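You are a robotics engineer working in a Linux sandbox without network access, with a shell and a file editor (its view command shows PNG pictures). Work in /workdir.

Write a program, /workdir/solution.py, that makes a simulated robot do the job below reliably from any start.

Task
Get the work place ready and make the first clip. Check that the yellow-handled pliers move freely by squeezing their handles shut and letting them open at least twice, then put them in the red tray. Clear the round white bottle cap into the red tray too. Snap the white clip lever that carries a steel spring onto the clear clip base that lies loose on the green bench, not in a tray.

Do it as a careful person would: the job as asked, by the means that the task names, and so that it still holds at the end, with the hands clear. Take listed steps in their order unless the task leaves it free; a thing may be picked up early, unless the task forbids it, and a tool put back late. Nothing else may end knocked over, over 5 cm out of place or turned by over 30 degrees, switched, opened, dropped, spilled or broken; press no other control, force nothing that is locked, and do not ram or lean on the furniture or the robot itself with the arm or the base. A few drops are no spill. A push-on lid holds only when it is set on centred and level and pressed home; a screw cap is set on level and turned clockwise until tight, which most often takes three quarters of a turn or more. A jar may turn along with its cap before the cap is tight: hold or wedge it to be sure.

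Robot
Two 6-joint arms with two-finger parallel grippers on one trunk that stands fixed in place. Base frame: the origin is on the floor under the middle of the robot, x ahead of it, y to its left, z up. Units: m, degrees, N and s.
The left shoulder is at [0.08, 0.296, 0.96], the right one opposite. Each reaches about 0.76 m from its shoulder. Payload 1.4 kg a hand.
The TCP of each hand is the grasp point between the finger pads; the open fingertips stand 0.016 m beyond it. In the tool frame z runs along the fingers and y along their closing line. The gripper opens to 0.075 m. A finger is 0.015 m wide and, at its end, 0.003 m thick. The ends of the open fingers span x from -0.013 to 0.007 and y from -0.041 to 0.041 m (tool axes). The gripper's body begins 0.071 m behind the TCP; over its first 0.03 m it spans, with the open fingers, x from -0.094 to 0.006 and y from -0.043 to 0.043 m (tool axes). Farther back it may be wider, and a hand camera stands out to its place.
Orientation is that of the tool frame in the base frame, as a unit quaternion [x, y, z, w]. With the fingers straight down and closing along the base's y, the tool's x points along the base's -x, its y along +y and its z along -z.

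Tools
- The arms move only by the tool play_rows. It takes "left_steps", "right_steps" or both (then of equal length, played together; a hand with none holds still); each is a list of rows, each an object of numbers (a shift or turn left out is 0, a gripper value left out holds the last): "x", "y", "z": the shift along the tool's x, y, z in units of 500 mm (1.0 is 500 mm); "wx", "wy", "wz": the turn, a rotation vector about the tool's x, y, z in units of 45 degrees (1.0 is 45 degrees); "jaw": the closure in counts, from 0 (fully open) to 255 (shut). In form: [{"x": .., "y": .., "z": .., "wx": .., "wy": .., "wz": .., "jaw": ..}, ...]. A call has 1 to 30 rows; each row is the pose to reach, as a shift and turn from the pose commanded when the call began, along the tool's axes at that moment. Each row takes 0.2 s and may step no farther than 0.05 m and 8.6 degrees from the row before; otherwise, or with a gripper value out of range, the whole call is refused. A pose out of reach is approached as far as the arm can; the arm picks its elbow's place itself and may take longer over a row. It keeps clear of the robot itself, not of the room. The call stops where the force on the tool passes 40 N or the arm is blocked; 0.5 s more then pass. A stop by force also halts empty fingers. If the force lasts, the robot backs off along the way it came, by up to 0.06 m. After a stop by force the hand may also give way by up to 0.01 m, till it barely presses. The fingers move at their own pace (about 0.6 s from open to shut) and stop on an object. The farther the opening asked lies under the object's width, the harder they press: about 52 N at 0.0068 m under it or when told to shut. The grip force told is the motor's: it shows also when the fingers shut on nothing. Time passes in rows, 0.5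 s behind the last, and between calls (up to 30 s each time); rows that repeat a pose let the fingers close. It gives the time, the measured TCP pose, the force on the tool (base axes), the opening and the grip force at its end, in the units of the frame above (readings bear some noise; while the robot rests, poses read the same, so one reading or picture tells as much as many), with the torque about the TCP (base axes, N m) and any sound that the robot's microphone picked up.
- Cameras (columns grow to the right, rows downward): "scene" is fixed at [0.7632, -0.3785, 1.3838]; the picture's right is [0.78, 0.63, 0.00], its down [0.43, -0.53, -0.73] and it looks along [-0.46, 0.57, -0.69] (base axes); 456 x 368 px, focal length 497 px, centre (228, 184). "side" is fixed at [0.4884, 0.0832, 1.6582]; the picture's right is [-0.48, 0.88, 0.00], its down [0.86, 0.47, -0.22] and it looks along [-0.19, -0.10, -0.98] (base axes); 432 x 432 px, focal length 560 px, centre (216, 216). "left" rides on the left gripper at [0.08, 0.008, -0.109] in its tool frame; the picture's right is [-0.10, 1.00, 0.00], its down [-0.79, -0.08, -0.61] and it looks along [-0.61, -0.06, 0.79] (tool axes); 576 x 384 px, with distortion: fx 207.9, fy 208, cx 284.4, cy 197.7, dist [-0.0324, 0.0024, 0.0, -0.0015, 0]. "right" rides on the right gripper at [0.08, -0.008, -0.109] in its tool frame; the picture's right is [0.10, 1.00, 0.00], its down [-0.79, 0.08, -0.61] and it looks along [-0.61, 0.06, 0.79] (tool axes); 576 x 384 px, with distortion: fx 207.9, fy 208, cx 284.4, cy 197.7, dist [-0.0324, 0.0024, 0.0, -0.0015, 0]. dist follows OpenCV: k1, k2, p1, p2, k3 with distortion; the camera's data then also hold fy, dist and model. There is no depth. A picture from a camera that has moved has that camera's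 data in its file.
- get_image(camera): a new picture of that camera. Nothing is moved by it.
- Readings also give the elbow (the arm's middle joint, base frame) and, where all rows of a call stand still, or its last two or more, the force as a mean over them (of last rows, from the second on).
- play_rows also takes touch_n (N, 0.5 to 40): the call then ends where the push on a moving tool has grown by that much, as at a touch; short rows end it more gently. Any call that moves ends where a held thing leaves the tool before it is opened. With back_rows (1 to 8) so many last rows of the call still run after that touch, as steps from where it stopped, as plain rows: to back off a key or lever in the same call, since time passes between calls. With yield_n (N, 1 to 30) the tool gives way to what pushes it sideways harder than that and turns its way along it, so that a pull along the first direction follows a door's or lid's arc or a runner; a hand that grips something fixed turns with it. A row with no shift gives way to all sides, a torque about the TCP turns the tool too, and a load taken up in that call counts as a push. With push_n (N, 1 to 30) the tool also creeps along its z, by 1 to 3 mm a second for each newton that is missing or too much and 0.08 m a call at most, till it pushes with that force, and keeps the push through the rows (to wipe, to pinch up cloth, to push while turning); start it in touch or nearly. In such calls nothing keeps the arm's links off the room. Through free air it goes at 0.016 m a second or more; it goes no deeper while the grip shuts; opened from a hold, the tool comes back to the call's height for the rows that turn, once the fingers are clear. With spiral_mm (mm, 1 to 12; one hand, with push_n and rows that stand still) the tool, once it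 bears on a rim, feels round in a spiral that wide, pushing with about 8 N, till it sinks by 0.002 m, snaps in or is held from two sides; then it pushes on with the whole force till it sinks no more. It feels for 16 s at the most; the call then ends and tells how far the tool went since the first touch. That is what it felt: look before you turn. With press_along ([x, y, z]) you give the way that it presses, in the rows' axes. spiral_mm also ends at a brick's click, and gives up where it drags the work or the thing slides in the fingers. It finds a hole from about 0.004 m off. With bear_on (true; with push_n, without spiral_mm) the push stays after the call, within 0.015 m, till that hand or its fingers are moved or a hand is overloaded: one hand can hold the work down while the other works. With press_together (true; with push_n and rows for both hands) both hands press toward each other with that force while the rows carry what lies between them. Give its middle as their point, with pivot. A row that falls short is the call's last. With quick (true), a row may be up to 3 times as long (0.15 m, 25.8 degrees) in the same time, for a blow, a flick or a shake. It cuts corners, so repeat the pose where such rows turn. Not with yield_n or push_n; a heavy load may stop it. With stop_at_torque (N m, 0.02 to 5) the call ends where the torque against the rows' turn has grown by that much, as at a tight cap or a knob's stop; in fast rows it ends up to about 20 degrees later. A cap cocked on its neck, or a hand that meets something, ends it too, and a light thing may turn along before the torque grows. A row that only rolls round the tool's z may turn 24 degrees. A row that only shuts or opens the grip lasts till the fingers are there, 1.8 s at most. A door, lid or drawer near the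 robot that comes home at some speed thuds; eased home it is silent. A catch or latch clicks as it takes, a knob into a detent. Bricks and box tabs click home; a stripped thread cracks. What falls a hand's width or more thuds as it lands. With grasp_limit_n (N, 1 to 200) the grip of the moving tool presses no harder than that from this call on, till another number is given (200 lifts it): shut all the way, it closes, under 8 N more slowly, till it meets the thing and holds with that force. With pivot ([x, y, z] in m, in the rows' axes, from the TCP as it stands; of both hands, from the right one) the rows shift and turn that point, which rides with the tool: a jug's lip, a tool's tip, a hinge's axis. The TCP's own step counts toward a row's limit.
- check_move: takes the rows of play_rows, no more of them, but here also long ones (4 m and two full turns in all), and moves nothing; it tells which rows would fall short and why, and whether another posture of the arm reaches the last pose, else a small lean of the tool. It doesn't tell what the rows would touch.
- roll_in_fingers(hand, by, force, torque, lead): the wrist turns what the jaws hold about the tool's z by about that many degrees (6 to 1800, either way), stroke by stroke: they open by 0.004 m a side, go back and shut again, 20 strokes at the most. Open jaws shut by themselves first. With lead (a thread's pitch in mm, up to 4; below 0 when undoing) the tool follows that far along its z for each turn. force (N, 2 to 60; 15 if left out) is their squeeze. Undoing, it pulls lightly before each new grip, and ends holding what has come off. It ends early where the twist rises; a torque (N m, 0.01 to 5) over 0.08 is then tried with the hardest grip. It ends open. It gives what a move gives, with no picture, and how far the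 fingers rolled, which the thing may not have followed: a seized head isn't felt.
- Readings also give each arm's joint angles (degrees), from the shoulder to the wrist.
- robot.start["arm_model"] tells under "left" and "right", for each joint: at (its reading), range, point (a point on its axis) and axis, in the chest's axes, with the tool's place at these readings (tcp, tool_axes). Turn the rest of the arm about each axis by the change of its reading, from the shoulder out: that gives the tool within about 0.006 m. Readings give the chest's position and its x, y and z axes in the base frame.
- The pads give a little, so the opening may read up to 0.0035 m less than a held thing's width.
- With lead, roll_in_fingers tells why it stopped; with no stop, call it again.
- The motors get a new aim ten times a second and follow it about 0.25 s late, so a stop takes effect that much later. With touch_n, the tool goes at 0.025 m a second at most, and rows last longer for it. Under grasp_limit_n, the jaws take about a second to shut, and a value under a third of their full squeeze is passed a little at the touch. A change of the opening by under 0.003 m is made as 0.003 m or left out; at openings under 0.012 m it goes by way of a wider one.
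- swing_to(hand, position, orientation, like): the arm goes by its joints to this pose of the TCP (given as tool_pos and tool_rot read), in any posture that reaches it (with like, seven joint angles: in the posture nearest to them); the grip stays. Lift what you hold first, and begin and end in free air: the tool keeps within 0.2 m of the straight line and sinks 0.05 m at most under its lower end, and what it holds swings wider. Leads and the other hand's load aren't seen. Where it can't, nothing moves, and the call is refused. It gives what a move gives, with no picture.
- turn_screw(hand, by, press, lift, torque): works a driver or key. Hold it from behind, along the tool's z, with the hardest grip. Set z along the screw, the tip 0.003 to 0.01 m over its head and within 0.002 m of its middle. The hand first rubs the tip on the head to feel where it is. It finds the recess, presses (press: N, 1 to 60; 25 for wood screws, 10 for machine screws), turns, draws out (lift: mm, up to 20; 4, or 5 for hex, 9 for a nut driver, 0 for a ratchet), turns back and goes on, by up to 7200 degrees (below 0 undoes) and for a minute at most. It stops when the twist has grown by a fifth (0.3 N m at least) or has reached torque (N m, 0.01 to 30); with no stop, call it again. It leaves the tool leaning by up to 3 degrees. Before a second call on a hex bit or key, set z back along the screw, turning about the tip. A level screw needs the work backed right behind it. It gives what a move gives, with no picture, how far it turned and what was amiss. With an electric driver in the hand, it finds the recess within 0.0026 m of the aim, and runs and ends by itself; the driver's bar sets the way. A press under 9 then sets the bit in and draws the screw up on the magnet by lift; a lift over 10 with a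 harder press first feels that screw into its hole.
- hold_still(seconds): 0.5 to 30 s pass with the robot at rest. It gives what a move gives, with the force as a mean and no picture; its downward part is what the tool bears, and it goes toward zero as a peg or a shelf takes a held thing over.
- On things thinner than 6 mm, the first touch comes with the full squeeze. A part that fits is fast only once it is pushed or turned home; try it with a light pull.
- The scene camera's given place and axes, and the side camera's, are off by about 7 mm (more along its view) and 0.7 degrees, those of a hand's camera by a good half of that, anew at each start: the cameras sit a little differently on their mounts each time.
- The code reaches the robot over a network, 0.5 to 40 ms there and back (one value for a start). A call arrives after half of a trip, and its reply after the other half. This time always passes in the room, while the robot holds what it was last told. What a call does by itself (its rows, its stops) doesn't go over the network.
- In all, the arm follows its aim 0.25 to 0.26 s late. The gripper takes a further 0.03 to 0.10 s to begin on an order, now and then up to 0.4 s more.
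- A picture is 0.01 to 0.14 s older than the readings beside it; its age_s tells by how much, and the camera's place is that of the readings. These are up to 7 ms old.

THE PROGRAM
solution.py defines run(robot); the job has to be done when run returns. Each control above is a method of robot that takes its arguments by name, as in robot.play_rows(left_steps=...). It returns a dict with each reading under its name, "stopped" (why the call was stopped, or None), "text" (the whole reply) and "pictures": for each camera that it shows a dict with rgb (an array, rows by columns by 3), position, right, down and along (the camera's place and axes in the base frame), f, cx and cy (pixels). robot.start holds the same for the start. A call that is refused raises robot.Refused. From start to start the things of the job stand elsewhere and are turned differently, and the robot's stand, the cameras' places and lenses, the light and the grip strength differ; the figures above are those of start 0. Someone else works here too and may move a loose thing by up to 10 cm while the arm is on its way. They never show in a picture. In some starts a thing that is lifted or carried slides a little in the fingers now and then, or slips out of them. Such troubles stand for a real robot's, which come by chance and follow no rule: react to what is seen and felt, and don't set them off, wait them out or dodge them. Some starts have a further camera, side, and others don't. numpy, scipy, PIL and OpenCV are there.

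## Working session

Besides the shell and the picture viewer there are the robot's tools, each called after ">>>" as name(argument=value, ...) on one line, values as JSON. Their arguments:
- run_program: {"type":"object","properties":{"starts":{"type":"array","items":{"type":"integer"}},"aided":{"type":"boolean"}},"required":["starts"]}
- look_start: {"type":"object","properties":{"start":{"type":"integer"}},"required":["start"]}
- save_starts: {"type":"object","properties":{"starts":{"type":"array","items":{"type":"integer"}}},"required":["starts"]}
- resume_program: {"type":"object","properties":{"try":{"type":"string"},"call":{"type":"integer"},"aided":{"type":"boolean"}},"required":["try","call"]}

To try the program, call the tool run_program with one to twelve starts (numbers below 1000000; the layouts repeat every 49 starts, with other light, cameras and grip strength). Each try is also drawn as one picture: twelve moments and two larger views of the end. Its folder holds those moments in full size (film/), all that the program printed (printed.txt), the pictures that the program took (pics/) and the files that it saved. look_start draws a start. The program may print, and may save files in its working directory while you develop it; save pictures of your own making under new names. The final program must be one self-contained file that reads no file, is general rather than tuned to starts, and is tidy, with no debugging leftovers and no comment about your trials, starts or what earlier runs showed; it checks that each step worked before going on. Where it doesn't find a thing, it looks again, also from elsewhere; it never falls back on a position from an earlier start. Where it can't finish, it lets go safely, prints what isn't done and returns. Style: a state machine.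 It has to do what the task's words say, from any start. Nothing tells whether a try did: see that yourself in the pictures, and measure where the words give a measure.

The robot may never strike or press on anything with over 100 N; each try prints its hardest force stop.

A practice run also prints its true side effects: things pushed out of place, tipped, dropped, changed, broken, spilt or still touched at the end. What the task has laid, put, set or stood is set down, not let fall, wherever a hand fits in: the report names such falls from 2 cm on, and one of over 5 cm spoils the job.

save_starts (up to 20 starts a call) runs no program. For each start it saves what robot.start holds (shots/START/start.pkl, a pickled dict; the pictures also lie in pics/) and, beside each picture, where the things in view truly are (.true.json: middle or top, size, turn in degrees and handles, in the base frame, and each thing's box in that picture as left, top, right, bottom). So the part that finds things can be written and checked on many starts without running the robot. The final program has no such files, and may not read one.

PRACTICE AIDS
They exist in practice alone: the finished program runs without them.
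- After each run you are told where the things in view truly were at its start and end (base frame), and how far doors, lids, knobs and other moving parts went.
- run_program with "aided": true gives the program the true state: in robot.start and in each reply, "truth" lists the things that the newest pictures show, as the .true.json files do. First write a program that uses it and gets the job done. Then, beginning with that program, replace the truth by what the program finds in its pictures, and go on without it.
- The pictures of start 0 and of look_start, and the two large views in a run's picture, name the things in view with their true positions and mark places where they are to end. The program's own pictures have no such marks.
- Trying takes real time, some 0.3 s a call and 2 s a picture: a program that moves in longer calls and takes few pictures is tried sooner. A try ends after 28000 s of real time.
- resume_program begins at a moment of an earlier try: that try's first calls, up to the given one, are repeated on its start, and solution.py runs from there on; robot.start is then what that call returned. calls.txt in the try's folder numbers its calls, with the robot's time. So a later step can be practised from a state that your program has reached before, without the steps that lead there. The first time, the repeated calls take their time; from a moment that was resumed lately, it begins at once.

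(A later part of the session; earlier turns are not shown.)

```bash
cd /workdir; ls; wc -l src/*.py dev/*.py; cat src/a_kin.py src/b_fit.py
```

```text
dev
old
pics
runs
shots
solution.py
src
start0
   107 src/a_kin.py
   199 src/b_fit.py
   200 src/c_things.py
   211 src/d_map.py
   142 src/e_arm.py
   174 src/f_room.py
   143 src/g_clip.py
   285 src/h_job.py
    37 dev/clip0.py
    29 dev/close.py
    18 dev/crops.py
    44 dev/dbg.py
    14 dev/det1.py
    21 dev/det2.py
     9 dev/det3.py
    16 dev/e1.py
    20 dev/e2.py
    17 dev/e3.py
    17 dev/e4.py
    28 dev/e5.py
    21 dev/ekf1.py
    24 dev/err0.py
    70 dev/err1.py
    14 dev/fing.py
    58 dev/fing2.py
    35 dev/fing3.py
    44 dev/fing4.py
    12 dev/fr2.py
    18 dev/fric.py
    23 dev/kin_fit.py
    75 dev/lib0.py
    23 dev/load.py
    11 dev/mont.py
     1 dev/o.py
    17 dev/pl.py
     4 dev/plan1.py
    15 dev/reach.py
    44 dev/rec.py
    22 dev/s1.py
    36 dev/s10.py
    20 dev/s11.py
    14 dev/s2.py
     8 dev/s3.py
    52 dev/s4.py
    14 dev/s5.py
    12 dev/s6.py
    32 dev/s7.py
    30 dev/s8.py
    31 dev/s9.py
    29 dev/seat.py
    30 dev/shape2.py
    38 dev/shape3.py
    61 dev/shape4.py
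    45 dev/shape_opt.py
    14 dev/show.py
    19 dev/summ.py
    19 dev/sysid.py
     6 dev/t.py
  2772 total
"""Checks the pliers, clears them and the bottle cap into the red tray, and snaps the first clip together."""
from collections import Counter, namedtuple

import cv2
import numpy as np
from scipy import ndimage
from scipy.spatial import cKDTree
from scipy.spatial.transform import Rotation

MM = 1e-3
UP = np.array([0.0, 0.0, 1.0])
BENCH_Z = 0.75
HANDS = ("left", "right")

# ---------------------------------------------------------------- kinematics

ARM_ROOT = {"left": np.array([0.06, 0.3, 0.9598]), "right": np.array([0.06, -0.3, 0.9598])}
SHOULDER_OUT, UPPER_ARM, WRIST_LINK = 0.02, 0.264, 0.074
FOREARM = np.array([0.245, 0.0, 0.06])
WRIST_TO_TCP = np.array([0.044, 0.0, 0.1663])
FINGERS_DOWN = np.diag([-1.0, 1.0, -1.0])
FULL_GAP = 0.075
TIP_Z = 0.016


def turn(x=0.0, y=0.0, z=0.0):
    """Rotation matrix of a rotation vector given in degrees."""
    return cv2.Rodrigues(np.radians(np.array([x, y, z], float)))[0]


def turn_of(rot):
    return Rotation.from_matrix(rot).as_rotvec(degrees=True)


def wrap(degrees):
    return (degrees + 180.0) % 360.0 - 180.0


def heading(vector):
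    return np.degrees(np.arctan2(vector[1], vector[0]))


class Pose:
    """A rigid transform; a @ b chains them, and calling one maps points."""

    def __init__(self, pos=(0.0, 0.0, 0.0), rot=None):
        self.pos = np.array(pos, float)
        self.rot = np.eye(3) if rot is None else rot

    def __matmul__(self, other):
        return Pose(self(other.pos), self.rot @ other.rot)

    def __call__(self, points):
        return np.asarray(points) @ self.rot.T + self.pos

    def inv(self):
        return Pose(-self.pos @ self.rot, self.rot.T)

    def moved(self, shift):
        return Pose(self.pos + shift, self.rot)

    def raised(self, height):
        return self.moved(height * UP)

    @property
    def yaw(self):
        return heading(self.rot[:, 0])


def on_bench(xy, yaw=0.0):
    return Pose((xy[0], xy[1], BENCH_Z), turn(z=yaw))


def read_pose(reply, hand):
    return Pose(reply[hand + "_tool_pos"], Rotation.from_quat(reply[hand + "_tool_rot"]).as_matrix())


def forward(hand, joints):
    """Tool pose for heading, shoulder, elbow, wrist pitch, wrist side and roll (degrees)."""
    swing, shoulder, elbow, pitch, side, roll = joints
    plane, lean = turn(z=swing), turn(y=shoulder + elbow + pitch - 180)
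    wrist = (SHOULDER_OUT * np.eye(3)[0] + UPPER_ARM * turn(y=shoulder)[:, 2]
             + turn(y=shoulder + elbow - 90) @ FOREARM - WRIST_LINK * lean[:, 2])
    rot = plane @ lean @ turn(x=side) @ turn(z=roll) @ FINGERS_DOWN
    return Pose(ARM_ROOT[hand] + plane @ wrist + rot @ WRIST_TO_TCP, rot)


def inverse(hand, tool):
    """Joints for a tool pose; a pose that is too far away is pulled in toward the shoulder."""
    wrist = tool.pos - tool.rot @ WRIST_TO_TCP - ARM_ROOT[hand]
    swing = heading(wrist)
    m = turn(z=-swing) @ tool.rot @ FINGERS_DOWN
    lean, side, roll = np.arctan2(m[0, 2], m[2, 2]), np.arcsin(-m[1, 2]), np.arctan2(m[1, 0], m[1, 1])
    out = np.hypot(*wrist[:2]) - SHOULDER_OUT + WRIST_LINK * np.sin(lean)
    up = wrist[2] + WRIST_LINK * np.cos(lean)
    fore = np.linalg.norm(FOREARM)
    bend = np.arccos(np.clip((out ** 2 + up ** 2 - UPPER_ARM ** 2 - fore ** 2) / (2 * UPPER_ARM * fore), -1, 0.94))
    shoulder = np.arctan2(out, up) - np.arctan2(fore * np.sin(bend), UPPER_ARM + fore * np.cos(bend))
    elbow = bend + np.arctan2(FOREARM[2], FOREARM[0])
    return np.r_[swing, np.degrees([shoulder, elbow, lean + np.pi - shoulder - elbow, side, roll])]


def joint_room(joints, least_elbow):
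    """Degrees left before the nearest joint stop or a too straight elbow."""
    _, shoulder, elbow, pitch, side, roll = joints
    return min(118 - shoulder, (elbow - least_elbow) / 2, 170 - elbow, 88 - abs(pitch), 88 - abs(side), 118 - abs(roll))


# ---------------------------------------------------------------- pictures and shape fitting

class View:
    """One picture with its lens; `pose` is the best knowledge of where the camera stood."""

    def __init__(self, name, picture):
        self.name, self.picture = name, picture
        self.rgb = np.asarray(picture["rgb"], np.float32)
        axes = np.array([picture["right"], picture["down"], picture["along"]], float).T
        self.told = Pose(picture["position"], Rotation.from_matrix(axes).as_matrix())
        self.pose = self.told
        self.focal = np.array([picture["f"], picture.get("fy", picture["f"])], float)
        self.centre = np.array([picture["cx"], picture["cy"]], float)
        self.dist = np.array(picture.get("dist", np.zeros(5)), float)
        self.hidden = np.zeros(self.rgb.shape[:2], np.uint8)

    def from_pose(self, pose):
        """The same picture, whole, for work in another frame."""
        other = View(self.name, self.picture)
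        other.pose = pose
        return other

    def pixels(self, points, pose=None):
        pose = pose or self.pose
        local = (np.asarray(points) - pose.pos) @ pose.rot
        depth = np.maximum(local[..., 2], 1e-3)
        x, y = np.clip(local[..., 0] / depth, -2.4, 2.4), np.clip(local[..., 1] / depth, -2.4, 2.4)
        k1, k2, p1, p2, k3 = self.dist
        r2 = x * x + y * y
        gain = 1 + r2 * (k1 + r2 * (k2 + r2 * k3))
        bent = np.stack([x * gain + 2 * p1 * x * y + p2 * (r2 + 2 * x * x),
                         y * gain + p1 * (r2 + 2 * y * y) + 2 * p2 * x * y], -1)
        return bent * self.focal + self.centre

    def sample(self, picture, points, outside=0):
        uv = self.pixels(points).astype(np.float32)
        return cv2.remap(picture, uv.reshape(len(uv), -1, 2), None, cv2.INTER_LINEAR, borderValue=outside)

    def shows(self, points):
        """Share of the points that lie in the picture and aren't hidden by the hand."""
        return 1 - self.sample(self.hidden, points, outside=1).mean()

    def hide(self, points):
        cv2.fillConvexPoly(self.hidden, cv2.convexHull(np.round(self.pixels(points)).astype(np.int32)), 1)

    def onto_height(self, point, z):
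        """Slide a point along its line of sight to the height z."""
        ray = np.asarray(point) - self.pose.pos
        return self.pose.pos + ray * (z - self.pose.pos[2]) / ray[..., 2:]


def mirrored(half):
    """Outline that is symmetric about x, from its y > 0 half."""
    half = np.array(half, float)
    return np.vstack([half, half[::-1] * [1, -1]])


def arc(x, y, radius, start=0.0, end=360.0, count=20):
    a = np.radians(np.linspace(start, end, count))
    return np.c_[x + radius * np.cos(a), y + radius * np.sin(a)]


def box(x0, x1, y0, y1):
    return np.array([[x0, y0], [x1, y0], [x1, y1], [x0, y1]], float)


def rounded_box(length, width, radius):
    x, y = length / 2 - radius, width / 2 - radius
    return mirrored(np.vstack([arc(x, y, radius, 0, 90, 4), arc(-x, y, radius, 90, 180, 4)]))


def face(material, outline, z):
    """A flat patch (mm). Material 0 is a hole through which the background shows."""
    return [(material, np.c_[outline, np.full(len(outline), z)] * MM)]


def walls(material, low, z_low, high, z_high):
    low, high = face(0, low, z_low)[0][1], face(0, high, z_high)[0][1]
    return [(material, np.array([low[i - 1], low[i], high[i], high[i - 1]])) for i in range(len(low))]


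def prism(side, top, outline, z_low, z_high):
    return walls(side, outline, z_low, outline, z_high) + face(top, outline, z_high)


def wire(loops, spacing):
    """Points along the edges of closed outlines."""
    points = np.vstack([np.linspace(a, b, int(np.linalg.norm(b - a) / spacing) + 2)
                        for loop in loops for a, b in zip(loop, np.roll(loop, 1, 0))])
    return points[np.unique(np.round(points / spacing), axis=0, return_index=True)[1]]


class Shape:
    """Patches painted in their order; each material's colour is learnt from the picture."""

    def __init__(self, patches):
        self.materials = [material for material, _ in patches]
        self.points = np.vstack([corners for _, corners in patches])
        self.cuts = np.cumsum([len(corners) for _, corners in patches])[:-1]

    def loops(self, pose):
        return np.split(pose(self.points), self.cuts)


class Match:
    """Compares drawn shapes with the part of a picture round them."""

    def __init__(self, view, parts, margin=6, window=None):
        self.view = view
        uv = window if window is not None else np.vstack([view.pixels(pose(s.points)) for s, pose in parts])
        size = np.array(view.rgb.shape[1::-1])
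        self.low = np.clip(np.floor(uv.min(0)) - margin, 0, size - 4).astype(int)
        high = np.clip(np.ceil(uv.max(0)) + margin + 1, self.low + 4, size).astype(int)
        self.rgb = view.rgb[self.low[1]:high[1], self.low[0]:high[0]]
        self.open = 1 - view.hidden[self.low[1]:high[1], self.low[0]:high[0]]
        self.fine = int(np.clip(420 / max(high - self.low), 2, 8))
        self.blur = 0.6
        self.learn_background(parts)

    def cover(self, parts):
        """Share of each pixel that each material covers."""
        rows, cols = self.rgb.shape[:2]
        canvas = np.zeros((rows * self.fine, cols * self.fine), np.uint8)
        first = 0
        for shape, pose in parts:
            uv = (self.view.pixels(pose(shape.points)) - self.low + 0.5) * self.fine - 0.5
            patches = np.split(np.round(uv * 16).astype(np.int32), shape.cuts)
            for material, corners in zip(shape.materials, patches):
                cv2.fillPoly(canvas, [corners], material and first + material, cv2.LINE_8, 4)
            first += max(shape.materials)
        layers = [cv2.resize(cv2.compare(canvas, m, cv2.CMP_EQ), (cols, rows), interpolation=cv2.INTER_AREA)
                  for m in range(1, first + 1)]
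        layers = cv2.GaussianBlur(np.dstack(layers).astype(np.float32) / 255, (7, 7), self.blur)
        return layers.reshape(rows * cols, -1)

    def learn_background(self, parts, reach=2):
        rows, cols = self.rgb.shape[:2]
        inside = (self.cover(parts).sum(1) > 0.4).reshape(rows, cols).astype(np.uint8)
        near = cv2.dilate(inside, cv2.getStructuringElement(cv2.MORPH_ELLIPSE, (2 * reach + 1,) * 2))
        free = ((1 - near) * self.open).astype(np.float32)
        total, weight = 1e-9 * self.rgb, np.full((rows, cols), 1e-9, np.float32)
        for sigma, share in ((1.5, 1.0), (4.0, 0.02), (12.0, 4e-4)):
            total = total + share * cv2.GaussianBlur(self.rgb * free[..., None], (0, 0), sigma)
            weight = weight + share * cv2.GaussianBlur(free, (0, 0), sigma)
        self.used = np.flatnonzero(cv2.dilate(near, np.ones((3, 3), np.uint8)) * self.open)
        self.background = (total / weight[..., None]).reshape(-1, 3)[self.used]
        self.seen = self.rgb.reshape(-1, 3)[self.used]
        self.slant = np.c_[self.used // cols / rows, self.used % cols / cols] - 0.5
        self.weight = np.ones(len(self.used))

    def misfit(self, parts):
        """Picture minus drawing, per pixel and colour, with the best material colours."""
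        cover = self.cover(parts)[self.used].astype(float)
        filled = cover.sum(1, keepdims=True)
        basis = np.hstack([cover, filled * self.slant])
        target = self.seen - (1 - filled) * self.background
        weighted = basis.T * self.weight
        self.colours = np.linalg.solve(weighted @ basis + 1e-2 * np.eye(basis.shape[1]), weighted @ target)
        return target - basis @ self.colours

    def refine(self, parts_at, steps, spread, rounds=10):
        """Gauss-Newton from zero over the parameters of parts_at; `spread` is their prior."""
        steps, spread = np.array(steps, float), np.array(spread, float)
        x = np.zeros(len(steps))
        for count in range(rounds):
            self.learn_background(parts_at(x), reach=3 if count < 2 else 2)
            if len(self.used) < 12:
                self.quality = 0.0
                return x
            rest = self.misfit(parts_at(x))
            size = np.linalg.norm(rest, axis=1)
            scale = max(2.5 * np.median(size), 10.0) * (3 if count < 2 else 1)
            self.weight = 1 / (1 + (size / scale) ** 2)
            rest = self.misfit(parts_at(x))
            root = np.sqrt(self.weight)[:, None] / scale
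            slopes = np.array([((self.misfit(parts_at(x + d)) - self.misfit(parts_at(x - d))) * root).ravel() / 2
                               for d in np.diag(steps)]).T
            prior = steps / spread
            move = np.linalg.solve(slopes.T @ slopes + np.diag(prior ** 2),
                                   -slopes.T @ (rest * root).ravel() - prior * x / spread)
            x = x + steps * move * min(1.0, 4 / (np.abs(move).max() + 1e-9))
            if count >= 2 and np.abs(move).max() < 0.08:
                break
        self.weight = np.ones(len(self.used))
        self.quality = 1 - (self.misfit(parts_at(x)) ** 2).sum() / (((self.seen - self.background) ** 2).sum() + 1)
        return x

    def likeness(self, parts, tint):
        """Correlation of a colour measure with the drawing, whose first material has to stand out in it."""
        self.learn_background(parts, reach=3)
        if len(self.used) < 12:
            return 0.0
        cover, seen = self.cover(parts)[self.used], tint(self.seen)
        drawn = np.c_[cover[:, 0], cover[:, 1:].sum(1), np.ones(len(seen))]
        levels = np.linalg.lstsq(drawn, seen, rcond=None)[0]
        levels[1] = np.clip(levels[1], 0, levels[0])
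        return np.sign(levels[0]) * np.cov(drawn @ levels, seen)[0, 1] / np.sqrt(
            ((drawn @ levels).var() + 1e-3) * (seen.var() + 100))
```

```bash
cd /workdir; cat src/c_things.py src/d_map.py
```

```text
# ---------------------------------------------------------------- the things of the job

def lever_shape():
    """x points to the thumb pad; the origin is the middle of the plate."""
    plate = mirrored([(11.4, 4.0), (5.4, 9.4), (0.05, 8.8), (0.05, 5.6), (-2.6, 5.6), (-2.6, 7.9), (-9.95, 7.6),
                      (-11.4, 5.6)])
    return Shape(prism(2, 1, plate, -0.4, 0.4) + face(3, box(-8.2, -2.4, -4.7, 4.7), 0.4)
                 + face(4, box(8.25, 8.85, -2, 2), 0.4))


def base_shape():
    """x points to the round end with the hole."""
    plate = mirrored(np.vstack([arc(8.7, 0, 7.06, 0, 128, 8), [(-1.05, 7.1), (-14.3, 7.1), (-15.75, 5.0)]]))
    patches = face(1, plate, 0) + face(1, plate, 1.6) + walls(2, plate, 0, plate, 1.6)
    for hole in (arc(10.25, 0, 1.9, count=12), box(-10.7, -5.25, 3.45, 4.2), box(-10.7, -5.25, -4.2, -3.45)):
        patches += face(0, hole, 0.8)
    patches += prism(3, 3, box(-14.55, -11.55, -4.8, 4.8), 1.6, 2.3) + prism(3, 3, box(-4.8, -3.2, -7.1, 7.1), 1.6, 3.4)
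    for side in (1, -1):
        patches += prism(4, 4, box(-4.8, -3.2, 5.9 * side, 7.1 * side), 1.6, 6.1)
    return Shape(patches)


def pliers_shape():
    """x points from the pivot to the handles."""
    spine = np.array([(15.1, 8.3), (22, 16.1), (31, 22.7), (41, 26.9), (51, 28.7), (61, 28.3), (73.7, 24.9)])
    radius = np.array([[4.1, 5.0, 4.5, 4.4, 4.3, 4.1, 2.6]]).T
    along = np.gradient(spine, axis=0)
    across = along[:, ::-1] * [-1, 1] / np.linalg.norm(along, axis=1, keepdims=True)
    steel = mirrored([(16, 4.1), (13, 11.2), (3, 6.7), (-10, 9.4), (-42.9, 8.6), (-42.9, 7.3), (-6.1, 1)])
    patches = prism(2, 2, steel, 3, 7)
    for side in ([1, 1], [1, -1]):
        for angle in np.radians([-60, -30, 0, 30, 60]):
            width = across * radius * np.cos(angle)
            patches += face(1, np.vstack([spine + width, (spine - width)[::-1]]) * side, 5 + 4.7 * np.sin(angle))
    return Shape(patches)


def tray_shape():
    rim = rounded_box(111.8, 87.4, 10.9)
    return Shape(walls(2, rounded_box(100.5, 74, 9), 0, rim, 28) + face(3, rim, 28)
                 + face(1, rounded_box(101, 76.6, 5.5), 28))


def finger_shape(side):
    """In the tool's axes with the jaws shut; a section is z, far x, inner y and outer y."""
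    sections = [(17, 2, 1.7, 2.9), (14.5, -5.9, 0.9, 3.7), (-1.5, -19, 0.9, 6.5), (-13.5, -29.7, 0.9, 8.8),
                (-31.5, -41, 0.9, 18.8)]
    pad = [[(far, inner, z), (6, inner, z)] for z, far, inner, _ in sections]
    edge = [[(6, inner, z), (6, outer, z)] for z, _, inner, outer in sections]
    return Shape([(material, np.array(a + b[::-1]) * [MM, side * MM, MM])
                  for material, lines in ((1, pad), (2, edge)) for a, b in zip(lines, lines[1:])])


def whiteness(rgb):
    return rgb.min(-1) - 0.5 * np.abs(rgb[..., 1] - rgb[..., 0])


def yellowness(rgb):
    return rgb[..., :2].min(-1) - rgb[..., 2]


def redness(rgb):
    return rgb[..., 0] - rgb[..., 1:].max(-1)


def is_bench(rgb):
    red, green, blue = np.moveaxis(rgb, -1, 0)
    return (green - red > 0.05 * green + 3) & (blue - green < 0.3 * (green - red) + 0.03 * green)


def is_red(rgb):
    return redness(rgb) > 0.25 * rgb[..., 0] + 5


def is_red_or_bench(rgb):
    return is_red(rgb) | is_bench(rgb)


class Kind:
    """How a thing looks: `rest` is its pose as it lies, `mark` the point by which it is located, `period` the
    turn after which it looks the same, `tint` the colour measure that makes it stand out from its `ground`."""

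    def __init__(self, name, shape, mark, period, tint, rest=None, ground=is_bench):
        self.name, self.shape, self.period, self.tint, self.ground = name, shape, period, tint, ground
        self.mark, self.rest = np.array(mark) * MM, rest or Pose()
        self.outline = self.rest(shape.points)
        self.edges = cKDTree(wire(shape.loops(self.rest), 2 * MM))
        self.radius = np.linalg.norm((self.outline - self.mark)[:, :2], axis=1).max()
        self.cell = max(1.2 * MM, self.radius / 30)

    def parts(self, pose):
        return [(self.shape, pose @ self.rest)]

    def stencil(self, yaw):
        """The thing from above, and the zone in which that is compared."""
        half = int(self.radius / self.cell) + 5
        canvas = np.zeros((8 * half + 4,) * 2, np.uint8)
        plan = ((self.outline - self.mark) @ turn(z=yaw).T)[:, :2] / self.cell * 4 + 4 * half + 1.5
        for material, corners in zip(self.shape.materials, np.split(np.round(plan).astype(np.int32), self.shape.cuts)):
            if material == 1 or self.tint is not yellowness:
                cv2.fillPoly(canvas, [corners], 255 * (material > 0))
        stencil = cv2.resize(canvas, (2 * half + 1,) * 2, interpolation=cv2.INTER_AREA).astype(np.float32) / 255
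        zone = cv2.dilate((stencil > 0.3).astype(np.float32), cv2.getStructuringElement(cv2.MORPH_ELLIPSE, (9, 9)))
        return cv2.GaussianBlur(stencil, (0, 0), 0.7), zone / zone.sum()


LEVER = Kind("lever", lever_shape(), (0, 0, 3.5), 360, whiteness, Pose((0, 0, 3.5 * MM), turn(y=13)))
BASE = Kind("base", base_shape(), (0, 0, 1.6), 360, whiteness)
CAP = Kind("cap", Shape(prism(2, 1, arc(0, 0, 14.15), 0, 11)), (0, 0, 8), 0, whiteness)
PLIERS = Kind("pliers", pliers_shape(), (30, 0, 5), 360, yellowness)
TRAY = Kind("tray", tray_shape(), (0, 0, 24), 180, redness)
KINDS = (TRAY, PLIERS, CAP, BASE, LEVER)

# The pliers are longer than the tray: in it they lie with the nose on its floor and the handles on its rim.
STOWED = {PLIERS: Kind("pliers", PLIERS.shape, (27.6, 0, 25.4), 360, yellowness,
                       Pose((0, 0, 12.6 * MM), turn(y=-15.5)), is_red_or_bench),
          CAP: Kind("cap", CAP.shape, (0, 0, 12), 0, whiteness, Pose((0, 0, 4 * MM)), is_red)}
GOOD_LIKENESS = 0.8
FINGERS = {side: finger_shape(side) for side in (1, -1)}


def fingers_at(tool, gap):
    return [(shape, tool @ Pose((0, side * gap / 2, 0))) for side, shape in FINGERS.items()]


def likely_poses(view, kind, centre, radius, yaws):
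    """Poses near a place at which the picture, laid flat on the bench, resembles the thing from above."""
    steps = np.arange(-radius - kind.radius, radius + kind.radius, kind.cell)
    x, y = np.meshgrid(centre[0] + steps, centre[1] + steps)
    grid = np.dstack([x, y, np.full(x.shape, BENCH_Z + kind.mark[2])])
    known = view.sample(view.hidden, grid, outside=1) == 0
    if not known.any():
        return []
    rgb = view.sample(view.rgb, grid)
    plan = kind.tint(rgb)
    plan[~known] = np.median(plan[known])
    scores = []
    for yaw in yaws:
        stencil, zone = kind.stencil(yaw)
        stencil -= (stencil * zone).sum()
        spread = cv2.filter2D(plan * plan, -1, zone) - cv2.filter2D(plan, -1, zone) ** 2
        scores.append(cv2.filter2D(plan, -1, stencil * zone) / np.sqrt((stencil ** 2 * zone).sum() * (spread + 100)))
    ring = cv2.circle(np.zeros_like(zone), (len(zone) // 2,) * 2, len(zone) // 2 - 1, 1, 2)
    on_ground = cv2.filter2D(np.float32(kind.ground(rgb) | ~known), -1, ring / ring.sum()) > 0.5
    best = np.max(scores, 0) * on_ground * (np.hypot(x - centre[0], y - centre[1]) < radius)
    rows, cols = np.nonzero((best > max(0.45, best.max() - 0.15)) & (best >= cv2.dilate(best, np.ones((9, 9)))))
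    poses = []
    for row, col in sorted(zip(rows, cols), key=lambda at: -best[at])[:3]:
        rot = turn(z=yaws[np.argmax([score[row, col] for score in scores])])
        poses.append(Pose(grid[row, col] - rot @ kind.mark, rot))
    return poses


class Sighting:
    """A thing's shape fitted to a picture, starting from a pose near the right one."""

    def __init__(self, view, kind, guess):
        self.view, self.kind = view, kind
        mark = guess(kind.mark)
        ray = mark - view.pose.pos
        pixel = np.linalg.norm(ray) / view.focal[0]
        self.size = kind.radius / pixel
        match = Match(view, kind.parts(guess), margin=9)

        def pose_at(x):
            match.blur = 0.3 + 0.25 * np.exp(x[4])
            rot = turn(z=x[2] * bool(kind.period)) @ guess.rot
            return Pose(mark + pixel * np.array([x[0], x[1], 0]) + ray * x[3] - rot @ kind.mark, rot)

        self.pose = pose_at(match.refine(lambda x: kind.parts(pose_at(x)),
                                         steps=[0.3, 0.3, 20 / self.size, 0.3 / self.size, 0.3],
                                         spread=[10, 10, 20, 0.02 if kind.tint is whiteness else 0.002, 1]))
        self.likeness = match.likeness(kind.parts(self.pose), kind.tint)
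        self.quality = match.quality
        self.shown = view.shows(self.pose(kind.outline))
        self.measure = self.measure_of(view.pose, self.pose)

    def measure_of(self, camera, pose):
        """Column and row of the thing, the direction of its axis in the picture and the log of its range."""
        mark = pose(self.kind.mark)
        middle, ahead = self.view.pixels([mark, mark + 0.01 * pose.rot[:, 0]], camera)
        return np.r_[middle, heading(ahead - middle), np.log(np.linalg.norm(mark - camera.pos))]


def best_sighting(view, kind, centre, radius, yaws=None):
    """The best fit of a thing near a place, unless it is poor or another white thing fits there better."""
    def best_fit(what, at, within, turns):
        turns = np.arange(0, what.period or 1, 15) if turns is None else turns
        fits = [Sighting(view, what, pose) for pose in likely_poses(view, what, at, within, turns)]
        return sorted((fit for fit in fits if fit.shown > 0.7), key=lambda fit: -fit.likeness)

    for fit in best_fit(kind, centre, radius, yaws):
        if fit.likeness < GOOD_LIKENESS:
            break
        rivals = [other for other in KINDS if other.name != kind.name and other.tint is kind.tint and yaws is None]
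        if all(rival.likeness < fit.likeness for other in rivals
               for rival in best_fit(other, fit.pose(kind.mark), 0.008, None)):
            return fit
    return None

# ---------------------------------------------------------------- what is known of arms, cameras and things

WORK_CENTRE, WORK_RADIUS = (0.48, 0.0), 0.34
PLAY = np.array([0.12, 0.12, 0.12, 0.15, 0.15, 0.15])


def gravity_load(joints):
    """Rough torque of the arm's weight on each joint, about 1 where it is greatest."""
    _, shoulder, elbow, pitch, side, _ = np.radians(joints)
    hand = 0.26 * np.sin(shoulder + elbow + pitch)
    forearm = hand + 0.6 * np.sin(shoulder + elbow - 0.24)
    return np.array([0, forearm + 0.74 * np.sin(shoulder), forearm, hand, -0.2 * np.sin(side), 0])


class Estimate:
    """A Kalman filter over the errors of the arms and cameras and the places of the things on the bench."""

    def __init__(self):
        self.slots, self.x, self.cov = {}, np.zeros(0), np.zeros((0, 0))
        for hand in HANDS:
            self.reset((hand, "zero"), [2, 2, 2, 3, 3, 4])
            self.reset((hand, "sag"), [0.1, 1, 1, 1, 1, 0.1])
            self.reset((hand, "play"), PLAY)
            self.reset((hand, "root"), [6 * MM] * 3)
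            self.reset((hand, "camera"), [4 * MM] * 3 + [0.4] * 3)
        for camera in ("scene", "side"):
            self.reset((camera, "camera"), [9 * MM] * 3 + [0.8] * 3)

    def __getitem__(self, key):
        return self.x[self.slots[key]]

    def reset(self, key, spread, value=0.0):
        if key not in self.slots:
            self.slots[key] = np.arange(len(spread)) + len(self.x)
            self.x, self.cov = np.pad(self.x, (0, len(spread))), np.pad(self.cov, (0, len(spread)))
        at = self.slots[key]
        self.x[at], self.cov[at], self.cov[:, at] = value, 0, 0
        self.cov[at, at] = np.square(spread)

    def fade(self, hand, kept):
        """An arm that has moved keeps only a part of the play that was seen in it."""
        at = self.slots[hand, "play"]
        self.x[at] *= kept
        self.cov[at] *= kept
        self.cov[:, at] *= kept
        self.cov[at, at] += (1 - kept ** 2) * PLAY ** 2

    def slopes(self, owners, function):
        value = function()
        slopes = np.zeros((len(value), len(self.x)))
        for index in np.concatenate([at for key, at in self.slots.items() if key[0] in owners]):
            self.x[index] += 1e-5
            slopes[:, index] = (function() - value) / 1e-5
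            self.x[index] -= 1e-5
        return value, slopes

    def update(self, owners, residual, noise, gate=5.0):
        """Take in a measurement; returns False, and changes nothing, if it is too far from what is expected."""
        before = self.x.copy()
        for _ in range(3):
            value, slopes = self.slopes(owners, residual)
            surprise = value - slopes @ (self.x - before)
            spread = slopes @ self.cov @ slopes.T + np.diag(np.square(noise))
            gain = np.linalg.solve(spread, slopes @ self.cov).T
            self.x = before - gain @ surprise
        if surprise @ np.linalg.solve(spread, surprise) > gate ** 2:
            self.x = before
            return False
        self.cov -= gain @ spread @ gain.T
        return True

    def bend(self, hand, joints):
        return self[hand, "zero"] + self[hand, "play"] + self[hand, "sag"] * gravity_load(joints)

    def tool(self, hand, joints):
        """Where the tool truly is at these joint readings."""
        return forward(hand, joints + self.bend(hand, joints)).moved(self[hand, "root"])

    def joints_for(self, hand, tool):
        """The joint readings at which the tool is truly at this pose."""
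        joints = inverse(hand, tool.moved(-self[hand, "root"]))
        return joints - self.bend(hand, joints - self.bend(hand, joints))

    def lens(self, view):
        """A camera on its mount; the mount of a fixed camera is the room."""
        error = self[view.name, "camera"]
        return Pose(view.mount.pos + error[:3], turn(*error[3:]) @ view.mount.rot)

    def camera(self, view):
        return self.tool(view.name, view.joints) @ self.lens(view) if view.name in HANDS else self.lens(view)

    def knows(self, kind):
        return (kind, "place") in self.slots

    def things(self):
        return [owner for owner, what in self.slots if what == "place"]

    def place(self, kind):
        x, y, yaw = self[kind, "place"]
        return on_bench((x, y), yaw)

    def forget(self, kind):
        self.slots.pop((kind, "place"), None)

    def expect(self, kind, pose, spread=0.05):
        self.reset((kind, "place"), [spread, spread, 1000 * spread], [*pose.pos[:2], pose.yaw])

    def doubt(self, view, kind):
        """How far (m) from its expected place a thing may show in this view."""
        mark = lambda: self.camera(view).inv()(self.place(kind)(kind.mark))
        _, slopes = self.slopes((view.name, kind), mark)
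        return np.sqrt(np.trace(slopes @ self.cov @ slopes.T))

    def take_sighting(self, sighting):
        view, kind = sighting.view, sighting.kind

        def residual():
            rest = sighting.measure_of(self.camera(view), self.place(kind)) - sighting.measure
            return np.r_[rest[:2], wrap(rest[2] * 360 / kind.period) * kind.period / 360 if kind.period else 0, rest[3]]

        off = np.linalg.norm(residual()[:2])
        pixel = 0.3 + 0.01 * sighting.size + 0.02 * off + 3 * (1 - sighting.shown)
        ranged = kind in (LEVER, BASE) and sighting.shown > 0.95
        noise = [pixel, pixel, 0.5 + 60 * pixel / sighting.size, 0.005 + 0.3 / sighting.size if ranged else 10]
        return self.update((view.name, kind), residual, noise)

    def take_fingertips(self, view):
        """Learn where a hand's camera sits from where its open fingers show."""
        tips = np.array([[6, 1000 * view.gap / 2 + 2, 14], [6, -1000 * view.gap / 2 - 2, 14]]) * MM
        own = view.from_pose(self.lens(view))
        window = own.pixels(np.vstack([tips * [1, 1.4, 1], tips * [1, 1.3, -0.6]]))
        match = Match(own, fingers_at(Pose(), view.gap), margin=22, window=window)
        drawn = match.cover(fingers_at(Pose(), view.gap)).sum(1).reshape(match.rgb.shape[:2])[16:-16, 16:-16]
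        corner = cv2.minMaxLoc(cv2.matchTemplate(-np.log(match.rgb.max(2) + 20), drawn, cv2.TM_CCOEFF_NORMED))[3]
        shift = (np.array(corner) - 16) / own.focal * np.linalg.norm(own.pose.pos - tips.mean(0))

        def tool_at(x):
            return Pose(own.pose.rot @ (x + [*shift, 0]))

        match = Match(own, fingers_at(tool_at(np.zeros(3)), view.gap), margin=7, window=window + np.array(corner) - 16)
        tool = tool_at(match.refine(lambda x: fingers_at(tool_at(x), view.gap), [2e-4, 2e-4, 5e-4], [0.01] * 3))
        seen = own.pixels(tool(tips))
        return match.quality > 0.9 and self.update(
            (view.name,), lambda: (own.pixels(tips, self.lens(view)) - seen).ravel(), [0.4, 0.8] * 2, gate=4.0)


class Eyes:
    """Takes pictures and keeps the estimate in step with them."""

    def __init__(self, robot, estimate, arms):
        self.robot, self.estimate, self.arms = robot, estimate, arms
        self.fixed = [name for name in ("scene", "side") if name in robot.start["pictures"]]
        self.mounts = {hand: read_pose(robot.start, hand).inv() @ View(hand, robot.start["pictures"][hand]).told
                       for hand in HANDS}
        self.last_joints = {hand: np.zeros(6) for hand in HANDS}

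    def view(self, name, picture=None):
        """A picture in which the hand's own fingers, and what they hold, are masked."""
        view = View(name, picture or self.robot.get_image(camera=name)["pictures"][name])
        view.mount = self.mounts.get(name, view.told)
        if name in HANDS:
            view.gap, view.joints = self.arms[name].gap, self.arms[name].joints
            moved = np.abs(view.joints - self.last_joints[name]).max()
            self.estimate.fade(name, np.exp(-np.sqrt(moved / 15)))
            self.last_joints[name] = view.joints
            if view.gap > 0.07:
                self.estimate.take_fingertips(view)
            view.pose = self.estimate.lens(view)
            for shape, pose in fingers_at(Pose(), view.gap):
                for corners in shape.loops(pose):
                    view.hide(corners)
            if self.arms[name].load:
                for corners in self.arms[name].load.shape.loops(self.arms[name].held):
                    view.hide(corners)
            view.hidden[int(view.pixels([0.006, 0, -0.03])[1]):] = 1
            view.hidden = cv2.dilate(view.hidden, np.ones((5, 5), np.uint8))
        view.pose = self.estimate.camera(view)
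        return view

    def in_sight(self, view, kind):
        return view.shows(self.estimate.place(kind)(kind.outline)) > 0.7

    def track(self, view, kind):
        """See a thing where it is expected, and learn from that."""
        if not self.estimate.knows(kind) or not self.in_sight(view, kind):
            return None
        place = self.estimate.place(kind)
        radius = 0.006 + 2.5 * self.estimate.doubt(view, kind)
        yaws = place.yaw + np.array([-10, 0, 10]) if kind.period else [0]
        return self.learn(best_sighting(view, kind, place(kind.mark), radius, yaws))

    def search(self, view, kind, centre=WORK_CENTRE, radius=WORK_RADIUS):
        """Look for a thing in a wide circle and in any turn, wherever it was before."""
        sighting = best_sighting(view, kind, centre, radius)
        if sighting:
            mark = sighting.pose(kind.mark)
            self.estimate.expect(kind, sighting.pose.moved(view.onto_height(mark, BENCH_Z + kind.mark[2]) - mark))
        return self.learn(sighting)

    def learn(self, sighting):
        if sighting is None or not self.estimate.take_sighting(sighting):
            return None
        sighting.view.pose = self.estimate.camera(sighting.view)
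        return sighting

    def scan(self, view, wanted=()):
        """Track all known things, big ones first, and search for missing wanted ones; returns what was seen."""
        known = sorted(self.estimate.things(), key=lambda kind: -kind.radius)
        seen = [kind for kind in known if self.track(view, kind)]
        return seen + [kind for kind in wanted if kind not in seen and self.search(view, kind)]
```

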